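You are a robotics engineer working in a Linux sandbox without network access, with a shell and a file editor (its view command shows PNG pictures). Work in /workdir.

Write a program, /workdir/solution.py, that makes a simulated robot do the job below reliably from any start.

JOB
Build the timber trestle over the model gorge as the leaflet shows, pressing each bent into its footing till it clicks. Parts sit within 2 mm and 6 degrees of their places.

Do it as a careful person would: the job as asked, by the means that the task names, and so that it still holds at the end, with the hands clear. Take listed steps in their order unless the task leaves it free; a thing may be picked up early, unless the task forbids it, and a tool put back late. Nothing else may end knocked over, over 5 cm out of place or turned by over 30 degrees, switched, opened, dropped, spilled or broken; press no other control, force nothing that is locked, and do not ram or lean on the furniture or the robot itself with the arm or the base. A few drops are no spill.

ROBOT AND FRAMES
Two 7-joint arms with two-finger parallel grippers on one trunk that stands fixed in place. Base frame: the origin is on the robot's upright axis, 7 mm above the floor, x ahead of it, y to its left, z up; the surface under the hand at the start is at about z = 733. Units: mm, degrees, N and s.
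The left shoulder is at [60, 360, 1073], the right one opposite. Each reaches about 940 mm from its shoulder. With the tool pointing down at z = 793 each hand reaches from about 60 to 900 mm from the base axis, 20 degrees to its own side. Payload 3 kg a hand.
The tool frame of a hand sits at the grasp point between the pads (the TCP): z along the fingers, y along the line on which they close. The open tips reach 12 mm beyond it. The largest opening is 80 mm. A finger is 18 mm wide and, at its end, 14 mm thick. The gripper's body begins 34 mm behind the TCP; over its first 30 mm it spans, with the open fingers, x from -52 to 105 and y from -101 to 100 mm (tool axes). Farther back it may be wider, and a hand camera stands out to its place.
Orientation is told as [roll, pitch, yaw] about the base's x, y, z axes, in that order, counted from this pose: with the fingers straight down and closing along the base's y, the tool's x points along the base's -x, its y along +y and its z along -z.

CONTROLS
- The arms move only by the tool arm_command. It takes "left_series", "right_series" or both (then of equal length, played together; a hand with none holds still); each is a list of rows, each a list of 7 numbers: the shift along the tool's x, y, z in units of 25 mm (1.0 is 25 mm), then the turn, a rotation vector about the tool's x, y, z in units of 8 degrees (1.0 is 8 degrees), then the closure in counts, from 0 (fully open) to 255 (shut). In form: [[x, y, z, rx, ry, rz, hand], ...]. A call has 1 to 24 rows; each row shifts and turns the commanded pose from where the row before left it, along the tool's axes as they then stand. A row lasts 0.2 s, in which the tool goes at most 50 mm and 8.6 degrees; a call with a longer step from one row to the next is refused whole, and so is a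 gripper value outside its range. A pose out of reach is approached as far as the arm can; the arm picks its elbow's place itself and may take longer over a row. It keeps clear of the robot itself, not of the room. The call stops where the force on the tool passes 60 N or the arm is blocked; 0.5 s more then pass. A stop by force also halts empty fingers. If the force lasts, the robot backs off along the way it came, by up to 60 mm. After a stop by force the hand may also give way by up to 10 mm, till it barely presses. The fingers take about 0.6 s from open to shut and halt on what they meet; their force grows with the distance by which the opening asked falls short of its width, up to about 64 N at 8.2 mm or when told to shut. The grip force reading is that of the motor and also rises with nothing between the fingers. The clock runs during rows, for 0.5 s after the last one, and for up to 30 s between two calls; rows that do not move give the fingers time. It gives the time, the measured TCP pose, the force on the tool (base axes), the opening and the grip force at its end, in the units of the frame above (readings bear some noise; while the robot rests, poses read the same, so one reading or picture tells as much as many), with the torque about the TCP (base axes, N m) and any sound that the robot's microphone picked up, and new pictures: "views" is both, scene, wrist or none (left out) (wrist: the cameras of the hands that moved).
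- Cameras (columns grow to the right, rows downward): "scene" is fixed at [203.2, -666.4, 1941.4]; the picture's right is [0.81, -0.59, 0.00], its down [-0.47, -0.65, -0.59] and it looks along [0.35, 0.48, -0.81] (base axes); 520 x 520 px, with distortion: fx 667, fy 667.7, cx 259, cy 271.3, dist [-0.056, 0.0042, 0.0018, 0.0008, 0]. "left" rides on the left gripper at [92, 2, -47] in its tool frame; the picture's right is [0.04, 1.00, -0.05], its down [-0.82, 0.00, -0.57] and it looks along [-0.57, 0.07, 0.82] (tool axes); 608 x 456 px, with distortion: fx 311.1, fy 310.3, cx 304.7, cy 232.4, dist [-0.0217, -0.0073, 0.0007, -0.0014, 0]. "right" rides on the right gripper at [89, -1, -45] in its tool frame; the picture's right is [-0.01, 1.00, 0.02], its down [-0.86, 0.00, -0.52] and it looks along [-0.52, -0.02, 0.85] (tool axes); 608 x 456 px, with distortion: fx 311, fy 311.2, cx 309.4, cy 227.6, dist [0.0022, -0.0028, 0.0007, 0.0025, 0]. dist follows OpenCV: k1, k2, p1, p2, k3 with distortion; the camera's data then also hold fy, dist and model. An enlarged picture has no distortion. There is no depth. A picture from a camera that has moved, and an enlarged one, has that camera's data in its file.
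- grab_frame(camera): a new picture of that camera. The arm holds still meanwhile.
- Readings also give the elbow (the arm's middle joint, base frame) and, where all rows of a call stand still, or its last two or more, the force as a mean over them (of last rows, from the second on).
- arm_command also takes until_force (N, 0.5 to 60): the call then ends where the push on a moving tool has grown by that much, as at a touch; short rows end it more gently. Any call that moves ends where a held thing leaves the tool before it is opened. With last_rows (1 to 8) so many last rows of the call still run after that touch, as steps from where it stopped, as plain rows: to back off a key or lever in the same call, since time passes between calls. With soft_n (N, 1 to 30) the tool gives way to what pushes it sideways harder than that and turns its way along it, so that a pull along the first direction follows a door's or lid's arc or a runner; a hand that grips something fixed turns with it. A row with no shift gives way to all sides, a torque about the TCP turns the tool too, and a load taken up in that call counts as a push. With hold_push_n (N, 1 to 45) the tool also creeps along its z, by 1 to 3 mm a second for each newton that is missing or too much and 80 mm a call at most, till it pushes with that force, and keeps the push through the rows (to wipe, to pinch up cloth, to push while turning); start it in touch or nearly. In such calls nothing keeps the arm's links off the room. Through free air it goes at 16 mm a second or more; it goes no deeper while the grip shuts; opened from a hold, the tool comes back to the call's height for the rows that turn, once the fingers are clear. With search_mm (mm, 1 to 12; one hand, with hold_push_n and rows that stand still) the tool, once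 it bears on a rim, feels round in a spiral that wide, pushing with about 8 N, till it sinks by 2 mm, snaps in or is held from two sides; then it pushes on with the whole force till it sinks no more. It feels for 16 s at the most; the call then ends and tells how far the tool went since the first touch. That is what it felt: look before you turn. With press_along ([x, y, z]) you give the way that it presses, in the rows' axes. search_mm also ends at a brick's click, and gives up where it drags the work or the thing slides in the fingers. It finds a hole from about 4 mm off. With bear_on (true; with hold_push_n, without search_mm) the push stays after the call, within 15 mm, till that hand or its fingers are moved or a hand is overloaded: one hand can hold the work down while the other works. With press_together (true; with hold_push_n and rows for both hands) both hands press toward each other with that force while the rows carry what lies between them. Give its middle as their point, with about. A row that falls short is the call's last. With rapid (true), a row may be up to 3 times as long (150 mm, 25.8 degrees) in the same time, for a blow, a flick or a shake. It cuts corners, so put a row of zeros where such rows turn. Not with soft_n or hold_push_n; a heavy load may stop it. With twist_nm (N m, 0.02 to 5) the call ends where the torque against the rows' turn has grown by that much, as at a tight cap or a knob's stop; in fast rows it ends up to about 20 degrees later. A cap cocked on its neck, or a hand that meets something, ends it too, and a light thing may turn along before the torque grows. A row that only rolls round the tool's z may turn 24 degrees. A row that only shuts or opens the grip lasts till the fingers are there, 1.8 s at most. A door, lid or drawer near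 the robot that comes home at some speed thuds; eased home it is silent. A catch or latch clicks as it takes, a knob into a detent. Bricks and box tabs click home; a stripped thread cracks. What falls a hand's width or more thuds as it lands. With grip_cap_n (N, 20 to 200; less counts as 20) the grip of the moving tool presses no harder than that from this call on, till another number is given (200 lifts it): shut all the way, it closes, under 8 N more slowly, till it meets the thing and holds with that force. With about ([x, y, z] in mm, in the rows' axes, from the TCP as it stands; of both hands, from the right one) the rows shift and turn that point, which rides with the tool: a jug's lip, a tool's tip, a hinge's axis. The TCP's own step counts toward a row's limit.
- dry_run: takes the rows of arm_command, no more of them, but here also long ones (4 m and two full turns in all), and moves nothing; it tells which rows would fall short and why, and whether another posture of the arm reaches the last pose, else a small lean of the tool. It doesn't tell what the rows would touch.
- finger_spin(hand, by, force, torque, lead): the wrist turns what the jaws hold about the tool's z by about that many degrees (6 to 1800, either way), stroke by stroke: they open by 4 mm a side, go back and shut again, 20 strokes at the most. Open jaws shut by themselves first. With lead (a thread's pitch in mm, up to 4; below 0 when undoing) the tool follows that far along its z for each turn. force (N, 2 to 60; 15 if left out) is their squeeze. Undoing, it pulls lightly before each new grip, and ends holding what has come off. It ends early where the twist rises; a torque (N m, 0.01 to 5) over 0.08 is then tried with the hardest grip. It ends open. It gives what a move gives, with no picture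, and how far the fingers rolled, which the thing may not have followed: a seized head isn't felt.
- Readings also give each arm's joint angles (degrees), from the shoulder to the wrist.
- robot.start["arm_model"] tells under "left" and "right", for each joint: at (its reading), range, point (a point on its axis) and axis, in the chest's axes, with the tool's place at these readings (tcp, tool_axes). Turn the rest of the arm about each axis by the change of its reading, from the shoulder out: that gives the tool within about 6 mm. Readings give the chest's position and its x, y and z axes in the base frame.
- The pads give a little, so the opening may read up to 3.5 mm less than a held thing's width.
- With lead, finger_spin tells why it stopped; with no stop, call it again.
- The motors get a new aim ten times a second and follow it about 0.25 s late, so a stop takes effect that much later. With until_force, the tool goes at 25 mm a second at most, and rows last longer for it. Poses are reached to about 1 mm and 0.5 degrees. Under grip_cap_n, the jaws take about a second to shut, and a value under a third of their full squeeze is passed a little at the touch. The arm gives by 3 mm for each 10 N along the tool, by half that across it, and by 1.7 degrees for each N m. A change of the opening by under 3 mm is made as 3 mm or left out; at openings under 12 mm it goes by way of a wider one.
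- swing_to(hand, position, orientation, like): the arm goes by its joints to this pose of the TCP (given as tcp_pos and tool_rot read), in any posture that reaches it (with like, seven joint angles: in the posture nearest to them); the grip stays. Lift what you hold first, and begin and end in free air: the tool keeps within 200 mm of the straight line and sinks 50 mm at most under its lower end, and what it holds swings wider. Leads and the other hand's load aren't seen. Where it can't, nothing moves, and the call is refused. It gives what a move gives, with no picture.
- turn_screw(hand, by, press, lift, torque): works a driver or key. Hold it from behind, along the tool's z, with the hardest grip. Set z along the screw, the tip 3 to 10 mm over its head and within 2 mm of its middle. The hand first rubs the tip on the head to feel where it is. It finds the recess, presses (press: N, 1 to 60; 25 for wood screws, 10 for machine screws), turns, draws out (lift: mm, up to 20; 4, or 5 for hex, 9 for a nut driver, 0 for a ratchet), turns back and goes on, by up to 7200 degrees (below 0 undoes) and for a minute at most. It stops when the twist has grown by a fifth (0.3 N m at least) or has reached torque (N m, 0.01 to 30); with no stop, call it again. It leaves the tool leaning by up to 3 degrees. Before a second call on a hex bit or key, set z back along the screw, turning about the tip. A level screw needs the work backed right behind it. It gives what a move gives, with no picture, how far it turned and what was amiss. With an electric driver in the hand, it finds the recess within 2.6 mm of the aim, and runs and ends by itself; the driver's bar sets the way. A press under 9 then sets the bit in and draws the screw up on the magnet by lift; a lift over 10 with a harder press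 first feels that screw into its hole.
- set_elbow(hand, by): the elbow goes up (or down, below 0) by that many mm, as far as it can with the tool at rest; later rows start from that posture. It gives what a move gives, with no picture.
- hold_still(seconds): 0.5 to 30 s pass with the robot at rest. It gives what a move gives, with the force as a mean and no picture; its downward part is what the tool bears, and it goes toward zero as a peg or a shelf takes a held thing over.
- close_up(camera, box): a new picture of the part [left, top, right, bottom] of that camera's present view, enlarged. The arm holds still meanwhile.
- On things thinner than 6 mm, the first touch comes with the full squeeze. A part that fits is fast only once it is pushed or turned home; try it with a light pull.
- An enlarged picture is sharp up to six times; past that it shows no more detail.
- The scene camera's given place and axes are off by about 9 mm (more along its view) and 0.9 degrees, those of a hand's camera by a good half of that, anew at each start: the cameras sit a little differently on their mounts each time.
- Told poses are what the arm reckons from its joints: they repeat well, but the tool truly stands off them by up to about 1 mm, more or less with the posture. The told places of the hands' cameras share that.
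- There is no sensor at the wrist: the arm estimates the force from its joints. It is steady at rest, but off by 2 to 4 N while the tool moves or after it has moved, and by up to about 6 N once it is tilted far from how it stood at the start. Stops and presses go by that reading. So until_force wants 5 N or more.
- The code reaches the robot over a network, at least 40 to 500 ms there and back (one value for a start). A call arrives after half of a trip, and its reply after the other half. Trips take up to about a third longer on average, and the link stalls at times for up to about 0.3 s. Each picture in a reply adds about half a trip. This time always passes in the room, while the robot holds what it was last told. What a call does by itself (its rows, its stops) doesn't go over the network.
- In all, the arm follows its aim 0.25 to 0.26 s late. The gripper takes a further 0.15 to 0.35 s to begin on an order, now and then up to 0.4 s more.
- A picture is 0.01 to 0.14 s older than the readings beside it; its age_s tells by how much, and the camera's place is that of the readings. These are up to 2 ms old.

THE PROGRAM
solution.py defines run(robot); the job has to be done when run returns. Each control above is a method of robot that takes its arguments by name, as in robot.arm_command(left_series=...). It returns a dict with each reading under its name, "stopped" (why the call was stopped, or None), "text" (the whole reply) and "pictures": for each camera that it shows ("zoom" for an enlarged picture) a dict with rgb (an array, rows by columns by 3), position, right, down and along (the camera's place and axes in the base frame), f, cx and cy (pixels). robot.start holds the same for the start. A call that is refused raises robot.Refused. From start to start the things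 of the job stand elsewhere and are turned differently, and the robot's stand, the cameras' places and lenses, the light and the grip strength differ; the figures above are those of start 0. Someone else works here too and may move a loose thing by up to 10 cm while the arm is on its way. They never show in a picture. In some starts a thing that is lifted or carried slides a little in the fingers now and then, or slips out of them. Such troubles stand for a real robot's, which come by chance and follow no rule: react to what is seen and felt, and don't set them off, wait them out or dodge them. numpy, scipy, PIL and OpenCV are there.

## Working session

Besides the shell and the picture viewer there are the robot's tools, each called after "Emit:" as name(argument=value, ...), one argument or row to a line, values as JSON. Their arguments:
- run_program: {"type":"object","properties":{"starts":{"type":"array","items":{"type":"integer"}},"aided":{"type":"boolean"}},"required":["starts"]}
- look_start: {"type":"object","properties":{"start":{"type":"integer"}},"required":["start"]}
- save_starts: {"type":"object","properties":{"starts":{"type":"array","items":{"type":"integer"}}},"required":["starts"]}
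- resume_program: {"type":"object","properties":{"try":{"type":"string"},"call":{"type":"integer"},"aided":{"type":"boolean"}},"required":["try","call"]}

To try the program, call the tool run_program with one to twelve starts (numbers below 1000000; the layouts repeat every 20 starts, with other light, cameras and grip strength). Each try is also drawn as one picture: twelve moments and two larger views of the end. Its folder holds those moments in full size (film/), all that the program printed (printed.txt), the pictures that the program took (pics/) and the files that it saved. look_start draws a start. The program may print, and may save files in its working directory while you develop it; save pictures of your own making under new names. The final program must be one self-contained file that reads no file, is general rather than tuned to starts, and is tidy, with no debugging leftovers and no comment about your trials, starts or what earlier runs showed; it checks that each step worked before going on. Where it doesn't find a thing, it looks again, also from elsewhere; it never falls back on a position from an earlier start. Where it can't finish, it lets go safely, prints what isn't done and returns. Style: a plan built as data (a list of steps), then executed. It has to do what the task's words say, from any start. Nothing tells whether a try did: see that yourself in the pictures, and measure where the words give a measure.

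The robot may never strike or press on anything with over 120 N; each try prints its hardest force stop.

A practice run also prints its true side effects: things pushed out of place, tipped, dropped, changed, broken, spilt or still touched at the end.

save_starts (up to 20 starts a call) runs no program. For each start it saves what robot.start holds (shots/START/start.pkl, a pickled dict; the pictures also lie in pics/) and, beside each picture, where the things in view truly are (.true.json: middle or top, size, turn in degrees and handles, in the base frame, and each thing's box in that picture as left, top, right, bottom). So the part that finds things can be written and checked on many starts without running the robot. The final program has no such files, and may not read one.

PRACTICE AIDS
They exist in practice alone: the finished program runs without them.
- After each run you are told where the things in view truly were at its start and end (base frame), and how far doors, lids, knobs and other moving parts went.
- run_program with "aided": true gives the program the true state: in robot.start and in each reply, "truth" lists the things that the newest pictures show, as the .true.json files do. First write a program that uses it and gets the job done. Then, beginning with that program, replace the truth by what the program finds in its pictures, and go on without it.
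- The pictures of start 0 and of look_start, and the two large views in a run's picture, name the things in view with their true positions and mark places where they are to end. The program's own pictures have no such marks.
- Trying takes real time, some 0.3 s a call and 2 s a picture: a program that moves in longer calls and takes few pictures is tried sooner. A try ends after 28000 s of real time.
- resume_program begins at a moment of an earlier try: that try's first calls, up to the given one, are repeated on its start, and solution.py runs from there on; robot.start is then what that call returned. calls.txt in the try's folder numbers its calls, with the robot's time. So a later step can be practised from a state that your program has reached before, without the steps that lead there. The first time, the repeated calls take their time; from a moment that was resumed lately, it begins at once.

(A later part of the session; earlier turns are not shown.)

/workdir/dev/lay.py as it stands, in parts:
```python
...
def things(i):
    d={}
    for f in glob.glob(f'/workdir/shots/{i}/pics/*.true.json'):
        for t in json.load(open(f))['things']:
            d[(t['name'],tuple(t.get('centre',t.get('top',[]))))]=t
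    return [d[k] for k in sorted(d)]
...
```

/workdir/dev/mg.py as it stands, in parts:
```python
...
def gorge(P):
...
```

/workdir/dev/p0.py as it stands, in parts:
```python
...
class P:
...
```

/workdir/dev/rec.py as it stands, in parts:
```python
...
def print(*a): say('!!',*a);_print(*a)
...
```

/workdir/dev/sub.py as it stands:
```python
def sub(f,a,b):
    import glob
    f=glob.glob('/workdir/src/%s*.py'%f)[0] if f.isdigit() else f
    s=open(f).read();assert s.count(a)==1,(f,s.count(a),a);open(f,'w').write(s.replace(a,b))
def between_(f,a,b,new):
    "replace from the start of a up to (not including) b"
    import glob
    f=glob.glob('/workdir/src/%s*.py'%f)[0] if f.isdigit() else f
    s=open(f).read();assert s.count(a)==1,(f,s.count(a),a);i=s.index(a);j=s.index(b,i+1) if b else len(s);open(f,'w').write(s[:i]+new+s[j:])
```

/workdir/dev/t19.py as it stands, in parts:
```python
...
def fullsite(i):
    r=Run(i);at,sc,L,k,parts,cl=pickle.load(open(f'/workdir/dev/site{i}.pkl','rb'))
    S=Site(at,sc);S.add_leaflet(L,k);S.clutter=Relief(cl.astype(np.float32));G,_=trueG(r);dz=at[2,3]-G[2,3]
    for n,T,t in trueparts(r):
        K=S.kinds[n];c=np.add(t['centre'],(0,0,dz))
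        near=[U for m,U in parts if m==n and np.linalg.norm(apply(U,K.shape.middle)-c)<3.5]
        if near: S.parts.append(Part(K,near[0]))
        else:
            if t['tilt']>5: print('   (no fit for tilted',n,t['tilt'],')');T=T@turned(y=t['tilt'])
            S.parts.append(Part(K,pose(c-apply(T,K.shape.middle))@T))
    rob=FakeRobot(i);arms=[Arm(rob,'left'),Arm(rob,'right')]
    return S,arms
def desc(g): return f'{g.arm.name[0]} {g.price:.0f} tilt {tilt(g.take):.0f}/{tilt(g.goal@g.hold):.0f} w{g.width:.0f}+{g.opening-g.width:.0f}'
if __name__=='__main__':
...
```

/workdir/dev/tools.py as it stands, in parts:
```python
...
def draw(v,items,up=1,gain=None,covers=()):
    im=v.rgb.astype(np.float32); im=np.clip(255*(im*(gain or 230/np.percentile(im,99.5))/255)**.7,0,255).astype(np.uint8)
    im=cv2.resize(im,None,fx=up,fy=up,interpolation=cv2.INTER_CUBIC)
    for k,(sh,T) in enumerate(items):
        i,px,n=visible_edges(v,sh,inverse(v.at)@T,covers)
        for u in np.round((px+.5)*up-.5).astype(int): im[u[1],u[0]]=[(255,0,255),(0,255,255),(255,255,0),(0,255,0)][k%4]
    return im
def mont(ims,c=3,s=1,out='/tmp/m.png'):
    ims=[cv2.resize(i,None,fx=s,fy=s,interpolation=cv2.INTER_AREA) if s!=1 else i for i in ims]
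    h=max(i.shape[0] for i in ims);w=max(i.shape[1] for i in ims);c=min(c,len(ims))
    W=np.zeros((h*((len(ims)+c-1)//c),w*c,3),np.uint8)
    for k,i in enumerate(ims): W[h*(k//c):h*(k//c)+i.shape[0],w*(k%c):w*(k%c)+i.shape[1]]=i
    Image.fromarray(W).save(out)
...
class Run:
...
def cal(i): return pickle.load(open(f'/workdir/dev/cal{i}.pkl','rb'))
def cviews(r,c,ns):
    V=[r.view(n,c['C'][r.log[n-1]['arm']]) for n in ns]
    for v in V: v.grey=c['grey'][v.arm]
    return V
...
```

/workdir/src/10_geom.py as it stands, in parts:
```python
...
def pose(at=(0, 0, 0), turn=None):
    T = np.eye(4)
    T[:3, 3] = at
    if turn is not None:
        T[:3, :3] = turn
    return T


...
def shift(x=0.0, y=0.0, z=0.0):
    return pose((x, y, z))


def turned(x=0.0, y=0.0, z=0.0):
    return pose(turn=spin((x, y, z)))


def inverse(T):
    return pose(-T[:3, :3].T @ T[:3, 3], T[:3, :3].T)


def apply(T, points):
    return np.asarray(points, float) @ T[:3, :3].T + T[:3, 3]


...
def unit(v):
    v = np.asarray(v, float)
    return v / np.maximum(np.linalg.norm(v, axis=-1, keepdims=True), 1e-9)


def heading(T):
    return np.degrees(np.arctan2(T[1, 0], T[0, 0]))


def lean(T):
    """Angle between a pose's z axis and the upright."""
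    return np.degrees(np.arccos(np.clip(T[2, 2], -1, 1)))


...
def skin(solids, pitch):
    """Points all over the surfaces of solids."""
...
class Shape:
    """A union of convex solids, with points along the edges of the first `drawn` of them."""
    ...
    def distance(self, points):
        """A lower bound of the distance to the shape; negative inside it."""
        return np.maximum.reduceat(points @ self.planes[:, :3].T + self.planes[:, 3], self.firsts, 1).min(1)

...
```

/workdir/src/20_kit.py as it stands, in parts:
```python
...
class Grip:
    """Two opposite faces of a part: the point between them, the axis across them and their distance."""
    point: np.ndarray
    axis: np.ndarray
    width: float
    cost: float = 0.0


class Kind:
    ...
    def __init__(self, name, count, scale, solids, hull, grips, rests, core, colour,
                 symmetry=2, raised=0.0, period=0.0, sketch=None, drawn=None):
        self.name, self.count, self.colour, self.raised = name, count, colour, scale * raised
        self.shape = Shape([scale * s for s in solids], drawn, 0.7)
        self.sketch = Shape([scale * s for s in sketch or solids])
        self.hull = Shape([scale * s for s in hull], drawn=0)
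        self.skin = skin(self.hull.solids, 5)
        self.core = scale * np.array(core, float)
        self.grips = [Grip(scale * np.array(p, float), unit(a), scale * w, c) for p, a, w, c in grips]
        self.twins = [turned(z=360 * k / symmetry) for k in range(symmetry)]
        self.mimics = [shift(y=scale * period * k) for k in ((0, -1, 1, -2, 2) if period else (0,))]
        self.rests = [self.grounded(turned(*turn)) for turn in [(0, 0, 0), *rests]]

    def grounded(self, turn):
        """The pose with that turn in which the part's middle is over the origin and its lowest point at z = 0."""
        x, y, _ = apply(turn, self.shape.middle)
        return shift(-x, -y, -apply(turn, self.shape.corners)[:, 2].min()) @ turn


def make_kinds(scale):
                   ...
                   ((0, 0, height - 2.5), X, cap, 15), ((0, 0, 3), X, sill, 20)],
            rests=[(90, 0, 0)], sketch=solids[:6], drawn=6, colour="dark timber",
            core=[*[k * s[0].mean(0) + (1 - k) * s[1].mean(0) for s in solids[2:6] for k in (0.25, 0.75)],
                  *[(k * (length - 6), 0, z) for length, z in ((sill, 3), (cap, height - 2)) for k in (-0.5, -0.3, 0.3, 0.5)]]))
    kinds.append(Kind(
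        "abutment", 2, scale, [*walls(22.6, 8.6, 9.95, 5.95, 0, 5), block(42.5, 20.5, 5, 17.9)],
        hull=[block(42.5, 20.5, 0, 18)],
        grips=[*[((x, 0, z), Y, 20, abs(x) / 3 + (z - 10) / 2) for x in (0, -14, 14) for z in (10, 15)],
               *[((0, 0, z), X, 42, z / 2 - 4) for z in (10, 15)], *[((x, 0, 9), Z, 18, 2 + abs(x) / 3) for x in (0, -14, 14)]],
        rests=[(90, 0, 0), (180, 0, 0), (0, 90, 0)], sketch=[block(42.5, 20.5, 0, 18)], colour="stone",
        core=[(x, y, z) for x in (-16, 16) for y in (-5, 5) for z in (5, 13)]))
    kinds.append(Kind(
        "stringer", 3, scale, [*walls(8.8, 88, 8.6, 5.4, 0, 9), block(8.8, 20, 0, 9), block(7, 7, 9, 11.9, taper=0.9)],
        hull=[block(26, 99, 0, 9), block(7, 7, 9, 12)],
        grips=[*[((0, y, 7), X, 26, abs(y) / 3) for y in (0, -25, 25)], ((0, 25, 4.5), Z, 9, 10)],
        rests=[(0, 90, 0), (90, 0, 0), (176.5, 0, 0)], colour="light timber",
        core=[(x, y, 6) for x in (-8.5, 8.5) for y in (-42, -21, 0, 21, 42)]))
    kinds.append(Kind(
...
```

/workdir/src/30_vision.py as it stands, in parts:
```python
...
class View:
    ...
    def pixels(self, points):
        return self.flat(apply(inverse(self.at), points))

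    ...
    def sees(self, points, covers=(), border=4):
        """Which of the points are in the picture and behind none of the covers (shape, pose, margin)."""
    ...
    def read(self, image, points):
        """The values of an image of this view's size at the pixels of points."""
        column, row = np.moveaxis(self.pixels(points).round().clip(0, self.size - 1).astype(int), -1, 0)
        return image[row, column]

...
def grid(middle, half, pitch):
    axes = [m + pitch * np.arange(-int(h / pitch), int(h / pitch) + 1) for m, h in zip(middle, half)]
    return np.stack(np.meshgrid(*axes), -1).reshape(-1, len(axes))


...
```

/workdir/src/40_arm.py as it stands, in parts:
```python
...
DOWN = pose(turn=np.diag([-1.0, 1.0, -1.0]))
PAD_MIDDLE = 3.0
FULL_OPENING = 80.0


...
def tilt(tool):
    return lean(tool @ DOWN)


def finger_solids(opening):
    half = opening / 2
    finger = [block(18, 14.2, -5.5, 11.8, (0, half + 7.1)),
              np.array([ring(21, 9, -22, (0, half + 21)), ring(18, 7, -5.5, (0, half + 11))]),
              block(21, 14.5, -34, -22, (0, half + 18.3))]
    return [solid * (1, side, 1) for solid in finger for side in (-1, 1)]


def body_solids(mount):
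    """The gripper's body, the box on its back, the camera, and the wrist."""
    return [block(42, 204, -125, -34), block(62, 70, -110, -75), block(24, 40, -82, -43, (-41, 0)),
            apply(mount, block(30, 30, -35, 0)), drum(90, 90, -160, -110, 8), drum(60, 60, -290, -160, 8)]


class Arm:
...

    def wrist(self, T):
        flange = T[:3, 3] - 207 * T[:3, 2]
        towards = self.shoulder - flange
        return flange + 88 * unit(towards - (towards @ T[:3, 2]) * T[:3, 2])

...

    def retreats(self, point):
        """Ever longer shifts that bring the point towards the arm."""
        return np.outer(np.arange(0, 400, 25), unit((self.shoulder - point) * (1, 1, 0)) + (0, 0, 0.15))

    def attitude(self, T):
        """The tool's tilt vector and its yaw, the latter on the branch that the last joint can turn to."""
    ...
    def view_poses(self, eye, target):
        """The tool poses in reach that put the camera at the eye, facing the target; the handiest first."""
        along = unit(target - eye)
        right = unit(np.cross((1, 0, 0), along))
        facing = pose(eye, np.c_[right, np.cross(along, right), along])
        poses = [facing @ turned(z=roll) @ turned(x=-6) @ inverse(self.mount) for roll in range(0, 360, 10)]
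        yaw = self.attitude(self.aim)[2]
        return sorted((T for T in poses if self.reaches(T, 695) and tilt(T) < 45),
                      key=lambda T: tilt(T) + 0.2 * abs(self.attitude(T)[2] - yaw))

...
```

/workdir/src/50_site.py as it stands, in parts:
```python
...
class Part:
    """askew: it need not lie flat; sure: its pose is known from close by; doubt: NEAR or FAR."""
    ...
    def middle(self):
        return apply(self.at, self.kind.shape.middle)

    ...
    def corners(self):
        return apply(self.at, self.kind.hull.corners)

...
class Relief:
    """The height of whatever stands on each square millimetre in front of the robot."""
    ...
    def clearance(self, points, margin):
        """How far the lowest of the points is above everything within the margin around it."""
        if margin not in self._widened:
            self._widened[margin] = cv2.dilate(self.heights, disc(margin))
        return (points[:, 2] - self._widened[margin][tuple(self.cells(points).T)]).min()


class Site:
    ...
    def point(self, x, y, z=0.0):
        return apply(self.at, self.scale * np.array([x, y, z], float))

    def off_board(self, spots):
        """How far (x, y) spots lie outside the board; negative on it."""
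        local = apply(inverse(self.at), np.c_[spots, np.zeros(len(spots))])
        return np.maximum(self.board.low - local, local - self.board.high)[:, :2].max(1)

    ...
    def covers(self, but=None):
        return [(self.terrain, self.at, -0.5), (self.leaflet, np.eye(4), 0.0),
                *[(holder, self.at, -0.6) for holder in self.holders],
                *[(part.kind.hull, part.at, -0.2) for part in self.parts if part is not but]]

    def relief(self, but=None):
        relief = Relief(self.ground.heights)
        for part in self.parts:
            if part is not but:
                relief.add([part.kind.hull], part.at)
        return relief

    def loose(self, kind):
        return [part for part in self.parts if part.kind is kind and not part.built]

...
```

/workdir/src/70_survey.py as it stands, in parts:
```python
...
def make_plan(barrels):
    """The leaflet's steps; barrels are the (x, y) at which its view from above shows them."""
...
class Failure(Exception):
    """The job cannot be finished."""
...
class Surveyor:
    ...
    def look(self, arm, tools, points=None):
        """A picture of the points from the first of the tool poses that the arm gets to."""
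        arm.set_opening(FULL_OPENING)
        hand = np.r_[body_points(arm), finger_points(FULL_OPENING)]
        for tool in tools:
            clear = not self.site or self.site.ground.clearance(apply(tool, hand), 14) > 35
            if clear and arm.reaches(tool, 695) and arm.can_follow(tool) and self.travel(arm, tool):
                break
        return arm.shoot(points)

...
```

View /tmp/m.png

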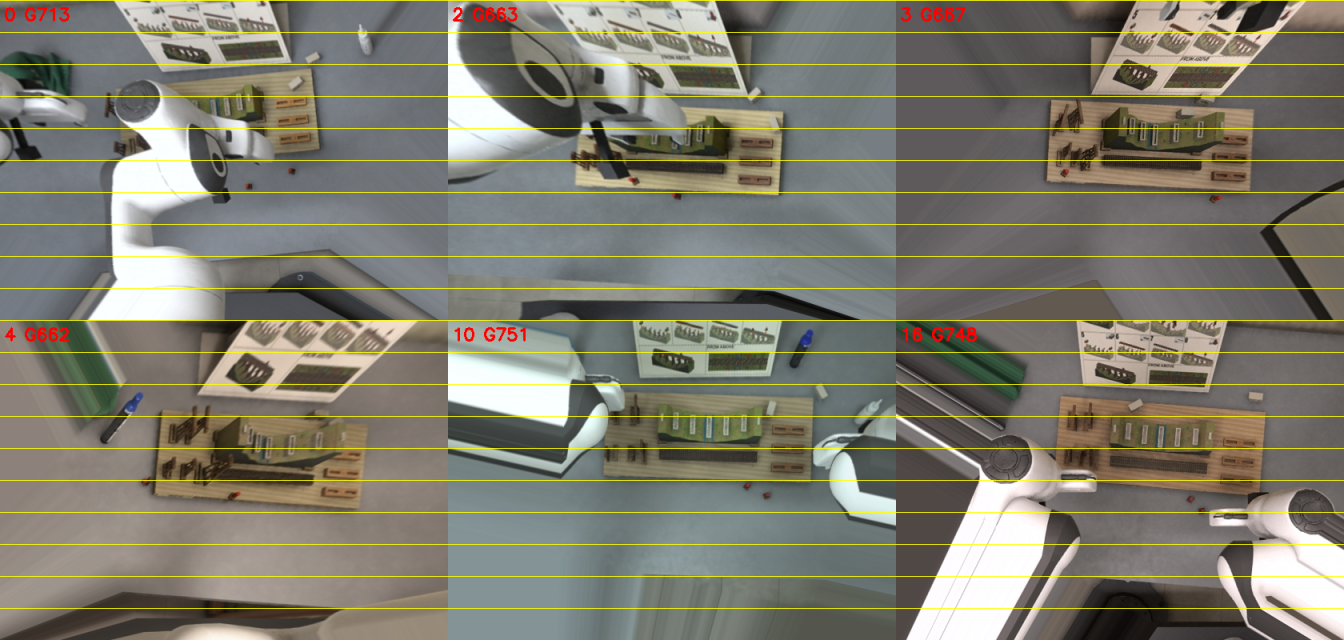

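```bash
cd /workdir
cat > src/60_grasp.py <<'E'
# ---------------------------------------------------------------- choosing grasps

# Where on the pads (tool x, z) a grip's point may lie, and the price of that.
PAD_SPOTS = (((0, 3), 0), ((0, 6), 1), ((0, 8.5), 3), ((-3.5, 6.5), 2.5), ((3.5, 6.5), 2.5),
             ((-5.5, 8.5), 6), ((5.5, 8.5), 6), ((-7, 10), 10), ((7, 10), 10))
# Angles by which the closing fingers may turn a part that cannot be taken squarely.
TWISTS = (-45, -30, -15, 15, 30, 45)
# Room between each open finger and the part, and its price.
GAPS = ((6.0, 0), (4.0, 1.5), (2.5, 5), (1.6, 14))
RELEASE_GAP = 2.5
# The price of coming within (sideways, vertical) mm of something.
FINGER_ROOM = (((0, 0.6), np.inf), ((1, 0.6), 25), ((2, 0.6), 6), ((4, 0.6), 2), ((0, 2), 2.5))
BODY_ROOM = (((3, 2), np.inf), ((7, 5), 15), ((14, 12), 5))
CLUTTER_ROOM = (((0, -40), 60), ((4, 0), 30), ((14, 10), 12))
DETOUR_PRICE = 30


@lru_cache(None)
def finger_points(opening):
    return skin(finger_solids(opening), 3)


@lru_cache(None)
def body_points(arm):
    return skin(body_solids(arm.mount), 9)


@lru_cache(None)
def hand_shape(arm, opening):
    return Shape(finger_solids(opening) + body_solids(arm.mount), drawn=0)


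@dataclass
class Grasp:
    """hold: the tool's pose in the part's frame; twist: how the part turns as it is gripped; goal: where it goes."""
    price: float
    arm: Arm
    part: Part
    hold: np.ndarray
    twist: np.ndarray
    width: float
    opening: float
    goal: np.ndarray = None

    @property
    def take(self):
        return self.part.at @ self.twist @ self.hold

    @property
    def put(self):
        return self.goal @ self.hold

    def holds(self):
        return -3.6 < self.arm.opening - self.width < 1.5 + 0.1 * self.width


def ways_to_hold(part, arms, relief, twists):
    """Grasps on a part as it lies, priced by its grips alone and opened just wide enough."""
    up = part.at[2, :3]
    pads = [(price, turned(y=angle) @ shift(-x, 0, -depth))
            for angle in range(-70, 71, 10 if any(twists) else 5) for (x, depth), price in PAD_SPOTS]
    for grip, angle in itertools.product(part.kind.grips, twists):
        twist = pose(grip.point) @ turned(*angle * up) @ pose(-grip.point)
        room = [relief.clearance(apply(part.at @ T, part.kind.skin), 0) for T in (twist, np.eye(4))]
        if abs(grip.axis @ up) > 0.8 or room[0] < min(room[1], 0) - 1 or abs(angle) * grip.width > 950:
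            continue
        span = (grip.width + 18 * np.sin(np.radians(abs(angle)))) / np.cos(np.radians(angle))
        for y in (grip.axis, -grip.axis):
            z = unit((up @ y) * y - up)
            frame = pose(grip.point, np.c_[np.cross(y, z), y, z])
            for (price, pad), arm in itertools.product(pads, arms):
                yield Grasp(grip.cost + price + 0.5 * abs(angle), arm, part, frame @ pad, twist, grip.width, span)


def nearness(relief, points, room):
    total = 0
    for (margin, lift), price in room:
        if total < np.inf and relief.clearance(points, margin) < lift:
            total += price
    return total


def crowding(site, relief, arm, tool, openings):
    """The price of a tool pose by what the hand comes near to, and the best of the openings (price, mm) there."""
    body = apply(tool, body_points(arm))
    price, best = nearness(relief, body, BODY_ROOM), (np.inf, FULL_OPENING)
    for extra, opening in openings:
        if price + extra < best[0]:
            best = min(best, (price + extra + nearness(relief, apply(tool, finger_points(opening)), FINGER_ROOM), opening))
    return best[0] + (best[0] < np.inf and nearness(site.clutter, body, CLUTTER_ROOM)), best[1]


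def plan_grasps(site, relief, arms, part, goals, twists=(0,), limit=150):
    """The cheapest grasps that take a part from where it lies to one of the goals (price, pose)."""
    options, grasps = list(ways_to_hold(part, arms, relief, twists)), []
    extras, places = (np.array(column) for column in zip(*goals))
    totals = np.zeros((len(options), len(goals)))
    for arm in arms:
        some = [k for k, grasp in enumerate(options) if grasp.arm is arm]
        takes, holds = (np.reshape([getattr(options[k], name) for k in some], (-1, 1, 4, 4)) for name in ("take", "hold"))
        totals[some] = np.c_[[options[k].price for k in some]] + arm.effort(takes) + extras + arm.effort(places @ holds)
    for k in np.argsort(totals.min(1)):
        grasp, arm = options[k], options[k].arm
        if totals[k].min() >= limit:
            break
        start, grasp.opening = crowding(site, relief, arm, grasp.take, [
            (extra, grasp.opening + 2 * room) for room, extra in GAPS if grasp.opening + 2 * room < FULL_OPENING])
        if (start + totals[k].min() >= limit
                or hand_shape(arm, grasp.width).distance(apply(inverse(grasp.hold), part.kind.skin)).min() < -0.8):
            continue
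        grasp.price, release = limit, [(0, min(grasp.width + 2 * RELEASE_GAP, FULL_OPENING))]
        for n in np.argsort(totals[k]):
            if start + totals[k, n] < grasp.price:
                price = start + totals[k, n] + crowding(site, relief, arm, places[n] @ grasp.hold, release)[0]
                if price < grasp.price:
                    grasp.price, grasp.goal = price, places[n]
        if grasp.price < limit:
            grasps = sorted([*grasps, grasp], key=lambda one: one.price)[:40]
            limit = grasps[-1].price if len(grasps) == 40 else limit
    return grasps


def free_spot(site, relief, kind):
    """A spot on the table in front of the board with room for a part and the fingers round it."""
    radius = kind.shape.radius
    patch = apply(pose(turn=site.at[:3, :3]), grid((0, 0, 0), (25 + (radius if radius < 100 else 25), 25 + radius, 0), 5))
    spots = grid((site.point(-255, 0)[0], 0, site.table), (70, 300, 0), 10)
    for spot in sorted(spots, key=lambda spot: 0.4 * abs(spot[1]) - spot[0]):
        if relief.clearance(spot + patch, 4) > -1 and site.clutter.clearance(grid(spot, (130, 130, 0), 10), 4) > -40:
            return spot
    raise Failure("there is no room to set a part down")


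def resting_goals(site, relief, part):
    """Poses (price, pose) on a free spot, from which the part falls upright, or else onto a side."""
    kind, up = part.kind, part.at[2, :3]
    spot = pose(free_spot(site, relief, kind), site.at[:3, :3])
    goals = []
    for rest, twin in itertools.product(kind.rests, kind.twins):
        face, detours = rest @ twin, 1 if rest is kind.rests[0] else 2
        angle = np.degrees(np.arccos(np.clip(face[2, :3] @ up, -1, 1)))
        if lean(rest) > 110 or angle > 110 or lean(rest) > lean(part.at) + 45 or (detours == 1 and twin is not kind.twins[0]):
            continue
        x, y, z = np.ptp(apply(rest, kind.hull.corners), axis=0)
        for rest_angle in np.arange(0, min(angle + 1, 0.6 * np.degrees(np.arctan2(min(x, y), z))), 12):
            tipped = kind.grounded(face @ turned(*rest_angle * unit(np.cross(up, face[2, :3]))))
            goals += [(detours * DETOUR_PRICE + 0.4 * rest_angle + 2 * abs(np.sin(np.radians(yaw))),
                       spot @ turned(z=yaw) @ tipped) for yaw in range(0, 360, 180 if kind.shape.radius > 100 else 45)]
    return goals


def plan_moves(site, arms, part, goal, standing=()):
    """Grasps for a part: straight to its goal, or to a free spot where that is easier. Other parts may be standing."""
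    relief = site.relief(part, standing)
    grasps = plan_grasps(site, relief, arms, part, [(0, goal @ twin) for twin in part.kind.twins])
    for twists, least in (((0,), DETOUR_PRICE + 3), (TWISTS, DETOUR_PRICE + 15)):
        best = min((grasp.price for grasp in grasps), default=150)
        if best > least:
            grasps += plan_grasps(site, relief, arms, part, resting_goals(site, relief, part), twists, best + 10)
    return sorted(grasps, key=lambda grasp: grasp.price)


E
cat > /tmp/e.py <<'E'
exec(open('dev/sub.py').read())
between_('40','    def wrist(self, T):','    def retreats','''    def effort(self, tools, most=712):
        """The price of tool poses by the posture that they need; infinite out of reach."""
        x, y, z = np.moveaxis(np.einsum("...i,...ij->...j", self.shoulder - tools[..., :3, 3], tools[..., :3, :3]), -1, 0)
        stretch = np.hypot(np.hypot(x, y) - WRIST_OFFSET, z + WRIST_LENGTH)
        last_joint = (self.side * np.degrees(np.arctan2(y, x)) + 225) % 360 - 225
        slant = np.degrees(np.arccos(np.clip(-tools[..., 2, 2], -1, 1)))
        price = (0.2 * slant + 0.3 * np.maximum(slant - 45, 0) + 0.025 * np.abs(last_joint)
                 + 0.15 * np.maximum(stretch - 670, 0) + np.maximum(stretch - 704, 0))
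        return np.where((stretch > 260) & (stretch < most) & (np.abs(last_joint + 45) < 152) & (slant < 72), price, np.inf)

    def reaches(self, tool):
        return self.effort(tool, 697) < np.inf

''')
sub('40','PAD_MIDDLE = 3.0\n','PAD_MIDDLE = 3.0\nWRIST_LENGTH, WRIST_OFFSET = 207.0, 88.0\n')
sub('40','self.reaches(T, 695)','self.reaches(T)')
sub('70','arm.reaches(tool, 695)','arm.reaches(tool)')
sub('50','''    def relief(self, but=None):
        relief = Relief(self.ground.heights)
        for part in self.parts:
''','''    def relief(self, but=None, more=()):
        relief = Relief(self.ground.heights)
        for part in [*self.parts, *more]:
''')
s=open('dev/t19.py').read();i=s.index("def desc(g)")
open('dev/t19.py','w').write(s[:i]+'''def desc(gs,goal):
    if not gs: return 'NONE'
    g=gs[0];tw=gap(g.twist,np.eye(4))[1]
    return f'{g.arm.name[0]}{g.price:.0f} t{tilt(g.take):.0f}/{tilt(g.put):.0f} w{g.width:.0f}+{g.opening-g.width:.0f}'+(f' tw{tw:.0f}' if tw>1 else '')+(f' ST{lean(g.goal):.0f}' if gap(g.goal,goal)[0]>1 else '')
def settle_on(p,T):
    up=T[2,:3];f=max((r@t for r in p.kind.rests for t in p.kind.twins),key=lambda f:f[2,:3]@up)
    a=np.degrees(np.arccos(np.clip(f[2,:3]@up,-1,1)));U=T@turned(*-a*unit(np.cross(f[2,:3],up)))
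    if abs(U[2,:3]@f[2,:3]-1)>1e-3: U=T@turned(*a*unit(np.cross(f[2,:3],up)))
    p.at=shift(z=apply(T,p.kind.shape.corners)[:,2].min()-apply(U,p.kind.shape.corners)[:,2].min())@U
if __name__=='__main__':
  for i in map(int,sys.argv[1:]):
    S,arms=fullsite(i);o=[];plan=make_plan([(-29,50),(29,-50)]);G=lambda st:S.at@pose(S.scale*np.array(st.place));T0=time.time()
    for name in ('track','abutment','stringer','platform'):
        k=max(n for n,st in enumerate(plan) if st.part==name);ghost=[Part(S.kinds[st.part],G(st)) for st in plan[:k]];goal=G(plan[k])
        for p in S.loose(S.kinds[name]):
            if min(g.kind.hull.distance(apply(inverse(g.at),[p.middle]))[0] for g in ghost)>130: continue
            t0=time.time();later=plan_moves(S,arms,p,goal,ghost)
            if later and later[0].price<DETOUR_PRICE+10: continue
            R=S.relief(p);now=sorted((g for tw in ((0,),TWISTS) for g in plan_grasps(S,R,arms,p,resting_goals(S,R,p),tw,later[0].price-10 if later else 150)),key=lambda g:g.price)
            o.append(f'CLEAR {name[:4]} {desc(later,goal)} -> {desc(now,goal)} {time.time()-t0:.0f}s')
            if now: settle_on(p,now[0].goal)
    for step in plan:
        K=S.kinds[step.part];goal=G(step)
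        for n in range(4):
            t0=time.time();P=S.loose(K)
            gs=sorted([g for p in P for g in plan_moves(S,arms,p,goal)],key=lambda g:g.price)
            if not gs or gs[0].price>22 or n: o.append(f'{str(step)[4]}-{step.part[:4]} {desc(gs,goal)} {time.time()-t0:.0f}s')
            if gs and gap(gs[0].goal,goal)[0]>1: settle_on(gs[0].part,gs[0].goal)
            else: break
        p=gs[0].part if gs else P[0];p.at,p.built=goal,True
    print(i,f'[{time.time()-T0:.0f}s]','; '.join(o),flush=True)
''')
E
python3 /tmp/e.py
export OMP_NUM_THREADS=1; (python3 dev/t19.py 40 41 42 43 44 45 46 47 48 49 > /tmp/a.txt 2>&1 & python3 dev/t19.py 50 51 52 53 54 55 56 57 58 59 > /tmp/b.txt 2>&1; wait); cat /tmp/a.txt /tmp/b.txt
```

```text
40 [10s] CLEAR trac NONE -> l47 t0/0 w31+8 ST0 3s
41 [11s] CLEAR trac NONE -> l38 t0/0 w33+12 ST0 2s; r-abut r36 t0/1 w42+12 0s
42 [10s] CLEAR trac r111 t35/35 w33+5 -> r38 t0/0 w33+12 ST0 2s
43 [12s] CLEAR trac NONE -> r43 t0/0 w32+12 ST0 3s; CLEAR abut NONE -> NONE 1s; l-abut r37 t5/4 w41+12 1s; r-abut NONE 0s
44 [20s] CLEAR trac NONE -> r44 t0/0 w32+8 ST0 2s; CLEAR abut r91 t10/9 w17+25 tw30 ST90 -> NONE 1s; r-abut r91 t10/9 w17+25 tw30 ST90 1s; r-abut r39 t20/70 w40+12 0s; r-plat l70 t0/2 w12+12 ST104 1s; r-plat r68 t0/0 w12+12 ST104 2s; r-plat r68 t0/0 w12+12 ST104 1s; r-plat r68 t0/0 w12+12 ST104 2s
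45 [11s] CLEAR trac NONE -> r38 t0/0 w32+12 ST0 2s; l-abut r25 t30/31 w20+12 1s
46 [11s] CLEAR trac NONE -> l45 t0/0 w30+12 ST0 4s; l-stri r26 t10/10 w24+12 1s
47 [21s] CLEAR trac NONE -> l46 t0/0 w31+8 ST0 3s; CLEAR abut NONE -> r83 t20/20 w19+17 tw15 ST0 2s; l-stri l26 t10/10 w24+12 1s; r-plat l38 t1/0 w12+12 ST0 3s; r-plat r8 t10/10 w12+12 0s
48 [13s] CLEAR trac NONE -> r45 t0/0 w31+12 ST0 3s; CLEAR abut r91 t1/0 w19+25 tw30 ST0 -> r56 t5/5 w19+12 ST0 2s; r-abut r71 t0/0 w39+12 ST90 1s; r-abut r37 t40/50 w39+12 0s
49 [11s] CLEAR trac r120 t35/35 w32+3 -> l43 t0/0 w32+12 ST0 3s
50 [14s] CLEAR trac NONE -> r38 t0/0 w33+12 ST0 2s; r-medi l23 t25/25 w8+12 1s; r-plat r28 t0/0 w18+8 2s
51 [9s] CLEAR trac r114 t45/45 w32+3 -> l38 t0/0 w32+12 ST0 2s
52 [15s] CLEAR trac r139 t45/45 w31+3 -> l45 t0/0 w31+12 ST0 3s; CLEAR abut NONE -> l55 t10/9 w19+17 tw15 ST0 2s; CLEAR plat l78 t20/20 w12+8 ST0 -> NONE 3s; m-stri r23 t10/10 w24+12 1s
53 [10s] CLEAR trac NONE -> l42 t0/0 w32+12 ST0 3s
   (no fit for tilted abutment 24 )
54 [20s] CLEAR trac NONE -> l47 t0/0 w31+8 ST0 3s; CLEAR abut r45 t25/1 w19+12 -> NONE 1s; CLEAR plat r69 t0/1 w12+12 ST104 -> NONE 3s; l-abut r28 t15/16 w19+8 2s; r-abut r45 t25/1 w19+12 0s; l-stri r26 t10/10 w24+12 1s; r-plat l68 t0/1 w12+12 ST104 2s; r-plat l69 t0/0 w12+12 ST104 2s; r-plat l69 t0/0 w12+12 ST104 2s; r-plat l69 t0/0 w12+12 ST104 1s
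55 [9s] CLEAR trac r119 t35/35 w32+3 -> l42 t0/0 w32+12 ST0 3s
56 [14s] CLEAR trac r97 t40/40 w33+5 -> r38 t0/0 w33+12 ST0 2s; CLEAR abut NONE -> r109 t20/20 w20+38 tw45 ST0 1s; r-medi l28 t30/30 w8+12 1s; r-abut r116 t10/10 w42+12 ST90 1s; r-abut l64 t0/0 w18+12 ST90 1s; r-abut l64 t0/0 w18+12 ST90 1s; r-abut l64 t0/0 w18+12 ST90 1s
57 [14s] CLEAR trac r145 t35/35 w32+3 -> l43 t0/0 w32+12 ST0 3s; CLEAR abut r79 t1/0 w41+18 tw15 ST90 -> NONE 1s; r-abut r78 t1/0 w41+18 tw15 ST90 1s; r-abut l64 t20/46 w41+12 ST24 2s; r-abut r3 t0/0 w19+12 0s
58 [12s] CLEAR trac NONE -> l92 t0/0 w31+5 ST0 4s; r-abut r104 t25/24 w39+12 1s
59 [10s] CLEAR trac NONE -> r46 t0/0 w31+8 ST0 3s; r-abut r31 t5/4 w39+5 0s
```

```bash
cd /workdir
cat > /tmp/c.py <<'E'
__name__='x';exec(open('/workdir/dev/t19.py').read())
I=[]
for i,name in ((43,'abutment'),(44,'abutment'),(44,'platform'),(54,'platform'),(56,'abutment'),(57,'abutment')):
    S,arms=fullsite(i);r=Run(i);c=cal(i)
    p=max(S.loose(S.kinds[name]),key=lambda p:lean(p.at));print(i,name,p.middle,round(lean(p.at)),p.at[:3,:3].round(2).tolist(),p.corners[:,2].min()-S.table, S.off_board(p.corners[:,:2]).min(), S.leaflet.distance(p.corners).min())
    V=cviews(r,c,(7,8,9,15,16,17,18));V=[v for v in V if v.sees(np.array([p.middle]),S.covers(p),30)[0]];v=min(V,key=lambda v:np.linalg.norm(v.at[:3,3]-p.middle))
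    u=(v.pixels(p.middle)*4).astype(int);im=draw(v,[(p.kind.shape,p.at)],4);I.append(im[max(0,u[1]-150):u[1]+150,max(0,u[0]-200):u[0]+200])
mont(I,3,1)
E
python3 /tmp/c.py
```

```text
43 abutment [ 785.97 -228.81  749.06] 91 [[-0.44, -0.03, -0.9], [-0.9, -0.0, 0.44], [-0.02, 1.0, -0.02]] -0.59380026792644 8.469894073303124 -0.606721416416292
44 abutment [ 782.7  -246.94  750.03] 89 [[0.5, -0.02, 0.87], [0.87, -0.0, -0.5], [0.01, 1.0, 0.02]] -0.33213276074332043 12.234339567621305 14.529807169528567
44 platform [583.37 272.03 747.27] 102 [[-0.93, 0.08, 0.36], [0.37, 0.2, 0.91], [0.0, 0.98, -0.22]] -0.775449840427882 19.452332997119584 223.15855269011803
   (no fit for tilted abutment 24 )
54 platform [578.71  23.35 745.87] 103 [[-0.16, -0.22, -0.96], [-0.99, 0.04, 0.16], [0.01, 0.98, -0.22]] -0.4911279538798681 5.636439863050555 271.27610942303363
56 abutment [ 876.85 -422.6   753.6 ] 90 [[0.11, 0.0, 0.99], [0.99, -0.0, -0.11], [0.0, 1.0, -0.0]] -0.2968576625062269 36.239965680726684 121.74010710169895
57 abutment [ 791.76 -286.56  755.1 ] 90 [[0.16, 0.0, 0.99], [0.99, 0.01, -0.16], [-0.01, 1.0, 0.0]] -0.9600122713509336 2.794218166405159 23.36913731396419
```

View /tmp/m.png

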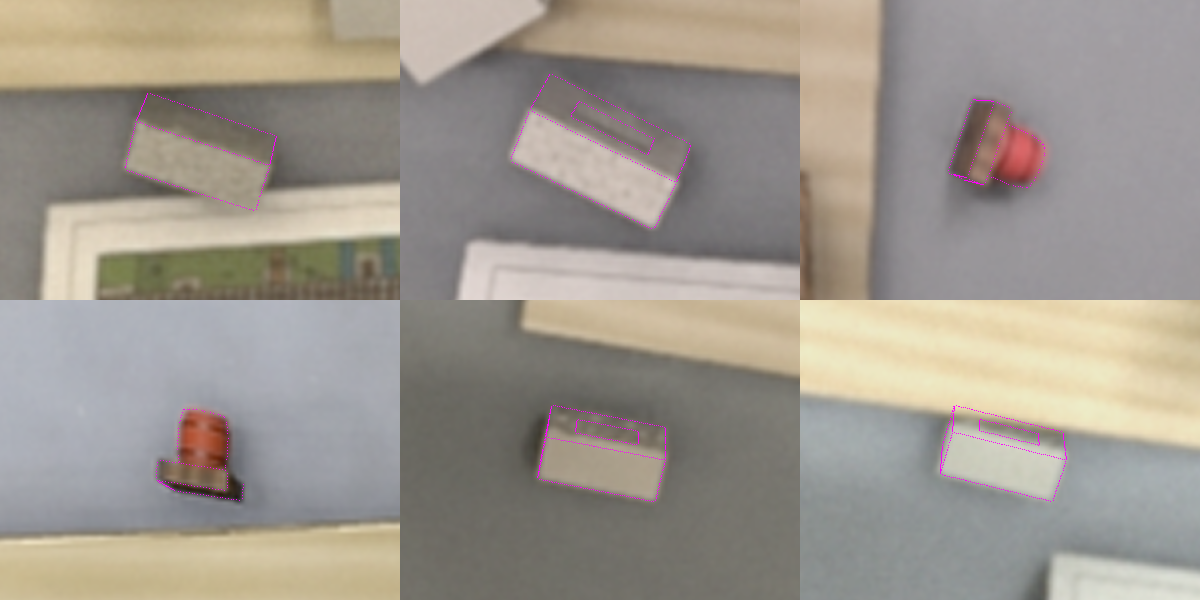

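```bash
cd /workdir && cat > /tmp/c.py <<'E'
__name__='x';exec(open('/workdir/dev/t19.py').read())
from collections import Counter
S,arms=fullsite(44);K=S.kinds['platform'];p=max(S.loose(K),key=lambda p:lean(p.at))
plan=make_plan([(-29,50),(29,-50)]);G=lambda st:S.at@pose(S.scale*np.array(st.place))
S.parts=[p]+[Part(S.kinds[st.part],G(st),built=True) for st in plan[:-2]]
p.at=pose((450,0,S.table))@turned(z=90)@K.rests[1]
R=S.relief(p);C={}
for g in ways_to_hold(p,arms[:1],R,(0,)):
    if g.arm.effort(g.take)==np.inf or abs(g.take[2,1])>.1: continue
    ang=round(tilt(g.hold))*int(np.sign(g.hold[2,0]))
    if abs(ang)>100: continue
    body=nearness(R,apply(g.take,body_points(g.arm)),BODY_ROOM);fin=nearness(R,apply(g.take,finger_points(g.width+8)),FINGER_ROOM)
    hit=hand_shape(g.arm,g.width).distance(apply(inverse(g.hold),K.skin)).min()<-.8
    put=[min(g.arm.effort(G(st)@t@g.hold)+crowding(S,R,g.arm,G(st)@t@g.hold,[(0,g.width+5)])[0] for t in K.twins) for st in plan[-2:]] if body+fin<1e9 and not hit else None
    C.setdefault((ang,round(g.width)),[]).append('B' if body>1e9 else 'F' if fin>1e9 else 'H' if hit else f'{g.price+body+fin:.0f}:{put[0]:.0f}/{put[1]:.0f}')
for k in sorted(C): print(k,dict(Counter(C[k]).most_common(7)))
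E
python3 /tmp/c.py | grep -v "{'B': [0-9]*}"
```

```text
(-99, 12) {'H': 4, 'F': 3, '8:inf/inf': 1, '10:inf/inf': 1}
(-99, 17) {'F': 7, '18:inf/inf': 5, '10:inf/inf': 4, '14:inf/inf': 4, '9:inf/inf': 2, '11:inf/inf': 2, '16:inf/inf': 1}
(-94, 12) {'F': 4, 'H': 3, '8:inf/inf': 1, '12:inf/inf': 1}
(-94, 17) {'F': 9, '18:inf/inf': 5, '14:inf/inf': 4, '10:inf/inf': 3, '11:inf/inf': 2, '12:inf/inf': 1, '13:inf/inf': 1}
(-89, 12) {'F': 5, 'H': 3, '12:inf/inf': 1}
(-89, 17) {'F': 9, '18:inf/inf': 5, '14:inf/inf': 4, '10:inf/inf': 3, '11:inf/inf': 2, '12:inf/inf': 1, '13:inf/inf': 1}
(-84, 12) {'F': 7, 'H': 2}
(-84, 17) {'F': 11, '10:inf/inf': 3, '14:inf/inf': 3, '18:inf/inf': 3, '20:inf/inf': 2, '11:inf/inf': 2, '16:inf/inf': 1}
(-79, 12) {'F': 7, 'H': 2}
(-79, 17) {'F': 13, '14:inf/inf': 3, '18:inf/inf': 3, '10:inf/inf': 3, '11:inf/inf': 2, '20:inf/inf': 1, '13:inf/inf': 1}
(-74, 12) {'F': 7, 'H': 2}
(-74, 17) {'F': 13, '14:inf/inf': 4, '18:inf/inf': 3, '10:inf/inf': 3, '20:inf/inf': 1, '13:inf/inf': 1, '9:inf/inf': 1}
(-69, 12) {'F': 4, 'B': 3, 'H': 2}
(-69, 17) {'F': 10, '18:inf/inf': 4, 'B': 3, '16:inf/inf': 3, '14:inf/inf': 2, '26:inf/inf': 1, '19:inf/inf': 1}
(-64, 12) {'B': 8, 'H': 1}
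(-64, 17) {'B': 10, 'F': 5, '23:41/inf': 2, '26:41/inf': 1, '33:41/inf': 1, '34:41/inf': 1, '30:26/inf': 1}
(-59, 17) {'B': 22, '34:18/inf': 2, '38:18/inf': 1, '30:18/inf': 1, '23:18/inf': 1}
(-54, 17) {'B': 26, '38:15/inf': 1}
(79, 17) {'B': 25, '34:inf/inf': 1, '23:inf/inf': 1}
(84, 12) {'B': 4, 'F': 3, 'H': 2}
(84, 17) {'B': 8, '16:inf/inf': 5, 'F': 3, '19:inf/inf': 2, '23:inf/inf': 2, '14:inf/inf': 2, '26:inf/inf': 1}
(89, 12) {'F': 5, 'H': 3, '12:inf/inf': 1}
(89, 17) {'F': 9, '18:inf/inf': 5, '14:inf/inf': 4, '10:inf/inf': 3, '11:inf/inf': 2, '12:inf/inf': 1, '13:inf/inf': 1}
(94, 12) {'F': 4, 'H': 3, '8:inf/inf': 1, '12:inf/inf': 1}
(94, 17) {'F': 9, '18:inf/inf': 5, '14:inf/inf': 4, '10:inf/inf': 3, '11:inf/inf': 2, '12:inf/inf': 1, '13:inf/inf': 1}
(99, 12) {'H': 4, 'F': 3, '8:inf/inf': 1, '10:inf/inf': 1}
(99, 17) {'F': 7, '18:inf/inf': 5, '10:inf/inf': 4, '14:inf/inf': 4, '9:inf/inf': 2, '11:inf/inf': 2, '16:inf/inf': 1}
```

```bash
cd /workdir && cat > /tmp/e.py <<'E'
exec(open('dev/sub.py').read())
between_('60','    for rest, twin in itertools.product(kind.rests, kind.twins):','def plan_moves','''    for rest in kind.rests:
        upright = rest is kind.rests[0]
        x, y, z = np.ptp(apply(rest, kind.hull.corners), axis=0)
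        for face in [rest] if upright else [rest @ twin for twin in kind.twins]:
            angle = np.degrees(np.arccos(np.clip(face[2, :3] @ up, -1, 1)))
            if angle > 110 or lean(rest) > min(110, lean(part.at) + 45):
                continue
            for fall in np.arange(0, min(angle + 1, 0.9 * np.degrees(np.arctan2(min(x, y), z))), 7.5):
                tipped = kind.grounded(face @ turned(*fall * unit(np.cross(up, face[2, :3]))))
                goals += [(DETOUR_PRICE * (1 if upright else 3.5) + 0.4 * fall + 2 * abs(np.sin(np.radians(yaw))),
                           spot @ turned(z=yaw) @ tipped) for yaw in range(0, 360, 180 if kind.shape.radius > 100 else 45)]
    return goals


''')
sub('60','twists=(0,), limit=150):','rough=False, limit=DEAREST):')
sub('60','DETOUR_PRICE = 30\n','DETOUR_PRICE, DEAREST = 30, 250\n')
between_('60','    for twists, least in','    return sorted(grasps, key=lambda grasp: grasp.price)\n\n','''    grasps += plan_detours(site, relief, arms, part, grasps[0].price + 5 if grasps else DEAREST)
''')
sub('60','def plan_moves(','''def plan_detours(site, relief, arms, part, limit):
    """The cheapest grasps that take a part to a free spot."""
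    goals = resting_goals(site, relief, part) if limit > DETOUR_PRICE else []
    grasps = plan_grasps(site, relief, arms, part, goals, False, limit) if goals else []
    if (limit := grasps[0].price + 5 if grasps else limit) > DETOUR_PRICE + 20:
        grasps += plan_grasps(site, relief, arms, part, goals, True, limit)
    return sorted(grasps, key=lambda grasp: grasp.price)


def plan_moves(''')
sub('60','list(ways_to_hold(part, arms, relief, twists))','list(ways_to_hold(part, arms, relief, rough))')
between_('60','def ways_to_hold','        twist = pose(grip.point)','''def ways_to_hold(part, arms, relief, rough):
    """Grasps on a part as it lies, priced by its grips alone. Rough ones twist it or take it by its corners."""
    up = part.at[2, :3]
    pads = [(price, turned(y=angle) @ shift(-x, 0, -depth))
            for angle in range(-70, 71, 10 if rough else 5) for (x, depth), price in PAD_SPOTS]
    for grip, angle in itertools.product(part.kind.grips, (0, *TWISTS)):
        if rough != (grip.corners or angle != 0) or abs(angle) * grip.width > (0 if grip.corners else 950):
            continue
''')
sub('60',' or abs(angle) * grip.width > 950:',':')
sub('60','grip.width, span)','grip.width, span, rough)')
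sub('60','''    opening: float
    goal''','''    opening: float
    rough: bool
    goal''')
sub('60','''        return -3.6 < self.arm.opening - self.width < 1.5 + 0.1 * self.width''','''        return self.arm.opening > 3 if self.rough else -3.6 < self.arm.opening - self.width < 2''')
sub('20','''    cost: float = 0.0
''','''    cost: float
    corners: bool = False
''')
sub('20','"""Two opposite faces of a part:','"""Two opposite faces or corners of a part:')
sub('20','scale * w, c) for p, a, w, c in grips]','scale * w, *more) for p, a, w, *more in grips]')
sub('20',''' for x in (0, -14, 14)]],
''',''' for x in (0, -14, 14)],
               *[((0, 0, 13), (42, k * 20, 0), 47, 25, True) for k in (-1, 1)],
               *[((0, y, 9), (42, 0, k * 18), 46, 25, True) for k in (-1, 1) for y in (-5, 5)]],
''')
sub('dev/t19.py',"sorted((g for tw in ((0,),TWISTS) for g in plan_grasps(S,R,arms,p,resting_goals(S,R,p),tw,later[0].price-10 if later else 150)),key=lambda g:g.price)","plan_detours(S,R,arms,p,later[0].price-10 if later else DEAREST)")
sub('dev/t19.py',"if m==n and np","if m==n and abs(lean(U)-t['tilt'])<15 and np")
sub('dev/t19.py',"if tw>1 else","if g.rough else")
sub('dev/t19.py',"            o.append(f'CLEAR","            if name!='track' or not now: o.append(f'CLEAR")
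E
python3 /tmp/e.py
export OMP_NUM_THREADS=1; (python3 dev/t19.py 43 44 47 48 > /tmp/a.txt 2>&1 & python3 dev/t19.py 52 54 56 57 58 > /tmp/b.txt 2>&1; wait); cat /tmp/a.txt /tmp/b.txt
```

```text
43 [13s] CLEAR abut NONE -> NONE 1s; l-abut r37 t5/4 w41+12 1s; r-abut NONE 1s
44 [19s] CLEAR abut r136 t10/9 w17+25 tw30 ST90 -> NONE 2s; r-abut r136 t10/9 w17+25 tw30 ST90 1s; r-abut r39 t20/70 w40+12 0s; r-plat l76 t20/45 w17+12 ST38 3s; r-plat r4 t0/0 w12+12 0s
47 [20s] CLEAR abut NONE -> r83 t20/20 w19+17 tw15 ST0 2s; l-stri l26 t10/10 w24+12 1s; r-plat l38 t1/0 w12+12 ST0 3s; r-plat r8 t10/10 w12+12 1s
48 [18s] CLEAR abut r91 t1/0 w19+25 tw30 ST0 -> r56 t5/5 w19+12 ST0 2s; r-abut r85 t0/52 w39+18 tw15 ST37 3s; r-abut r2 t0/0 w19+12 0s
52 [15s] CLEAR abut NONE -> l55 t10/9 w19+17 tw15 ST0 2s; CLEAR plat l78 t20/20 w12+8 ST0 -> NONE 3s; m-stri r23 t10/10 w24+12 1s
   (no fit for tilted abutment 24 )
54 [18s] CLEAR abut r45 t25/1 w19+12 -> NONE 1s; CLEAR plat l80 t20/45 w17+12 ST38 -> NONE 4s; l-abut r28 t15/16 w19+8 2s; r-abut r45 t25/1 w19+12 0s; l-stri r26 t10/10 w24+12 1s; r-plat l76 t20/45 w17+12 ST38 3s; r-plat r7 t5/5 w12+12 0s
56 [11s] CLEAR abut NONE -> r106 t20/18 w47+12 tw0 ST0 1s; r-medi l28 t30/30 w8+12 1s; r-abut r57 t10/10 w42+12 1s
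57 [10s] 
58 [11s] r-abut r104 t25/24 w39+12 1s
```

```bash
cd /workdir && cat > /tmp/c.py <<'E'
__name__='x';exec(open('/workdir/dev/t19.py').read())
S,arms=fullsite(43);K=S.kinds['abutment'];p=max(S.loose(K),key=lambda p:lean(p.at));R=S.relief(p);out=[];a=arms[1]
for rough in (False,True):
  for g in ways_to_hold(p,[a],R,rough):
    T=g.take
    if a.effort(T)==np.inf: continue
    b=R.clearance(apply(T,body_points(a)),3)-2;f=R.clearance(apply(T,finger_points(g.opening+3.2)),0)-.6
    out.append((min(b/3,f),b,f,g))
out.sort(key=lambda o:-o[0]);seen=set()
for m,b,f,g in out:
    key=(round(g.width),round(gap(g.twist,np.eye(4))[1]),round(heading(g.take@DOWN)/5))
    if key in seen: continue
    seen.add(key);T=g.take
    print(f'{b:.1f} {f:.1f}',key[:2],a.attitude(T).round(),round(T[2,3]-S.table),[round(R.clearance(apply(T,skin([s],5)),3)) for s in body_solids(a.mount)])
    if len(seen)>7: break
for i in (58,56):
    S,arms=fullsite(i);K=S.kinds['abutment'];p=max(S.loose(K),key=lambda p:p.middle[0]);R=S.relief(p);g=plan_moves(S,arms,p,S.at@pose(S.scale*np.array((0,-139,66))))[0];a=g.arm;T=g.take
    print(i,g.price,a.effort(T),a.effort(g.put),nearness(R,apply(T,body_points(a)),BODY_ROOM),nearness(S.clutter,apply(T,body_points(a)),CLUTTER_ROOM))
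    c=np.argwhere(S.clutter.heights>S.table)+Relief.CORNER;c=c[np.linalg.norm(c-p.middle[:2],axis=1)<130];print(len(c),(c-p.middle[:2])[::40].round().tolist(),S.clutter.heights[tuple((c-Relief.CORNER).T)][::40]-S.table)
print([t for t in things(3) if 'leaf' in t['name']],[t for t in things(23) if 'leaf' in t['name'] or 'abut' in t['name']])
E
python3 /tmp/c.py
```

```text
-5.9 1.4 (41, 0) [-10. -23. 154.] 22 [10, 46, -4, -4, 5, 62]
-7.7 11.3 (44, 0) [ -1. -30. 177.] 27 [30, 63, -6, 4, 0, 59]
-9.6 6.0 (41, 15) [ -5. -30. 169.] 22 [26, 57, 19, 4, -8, 51]
-18.3 12.1 (44, 0) [ 0. -0. -3.] 25 [45, 79, 9, -16, 12, 115]
-18.4 -6.1 (41, 0) [  3.   4. -26.] 20 [-16, 50, -3, -11, 6, 99]
-22.9 6.8 (41, 15) [  1.  -0. -11.] 20 [25, 68, 2, -21, 12, 113]
-19.7 -7.7 (17, 0) [  54.  -27. -115.] 21 [0, 17, -18, 105, -16, 48]
-29.1 -9.6 (45, 0) [ 24. -11. -25.] 19 [-10, 57, 3, -27, 44, 122]
58 103.78559620901339 21.696968220050024 6.588627988963374 20 42
415 [[-47.0, -17.0], [-46.0, -8.0], [-45.0, 1.0], [-44.0, 10.0], [-42.0, -12.0], [-41.0, -3.0], [-40.0, 11.0], [-38.0, -6.0], [-37.0, 13.0], [-35.0, 1.0], [-31.0, -11.0]] [84.17 84.17 84.17 48.17 84.17 84.17 48.17 72.17 48.17 48.17 72.17]
56 56.57931215856519 7.047080505148826 4.032231653416362 0 42
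188 [[-36.0, -21.0], [-33.0, -20.0], [-30.0, -25.0], [-28.0, -25.0], [-25.0, -27.0]] [71.82 71.82 59.82 59.82 59.82]
[{'name': 'trestle leaflet', 'centre': [899.0, -86.0, 865.0], 'size': [398.0, 182.0, 251.0], 'yaw': -91.0, 'tilt': 0, 'foot_top_z': [740.0, 991.0], 'box': [-11, 198, 277, 461]}] [{'name': 'stone abutment', 'centre': [735.0, -158.0, 762.0], 'size': [19.0, 41.0, 17.0], 'yaw': 177.0, 'tilt': 0, 'foot_top_z': [753.0, 770.0], 'box': [24, 178, 68, 199]}, {'name': 'stone abutment', 'centre': [789.0, -234.0, 749.0], 'size': [19.0, 41.0, 17.0], 'yaw': 106.0, 'tilt': 90, 'foot_top_z': [740.0, 759.0], 'box': [-10, 201, 31, 228]}, {'name': 'trestle leaflet', 'centre': [899.0, -87.0, 865.0], 'size': [398.0, 182.0, 251.0], 'yaw': -91.0, 'tilt': 0, 'foot_top_z': [740.0, 991.0], 'box': [-28, 220, 258, 449]}]
```

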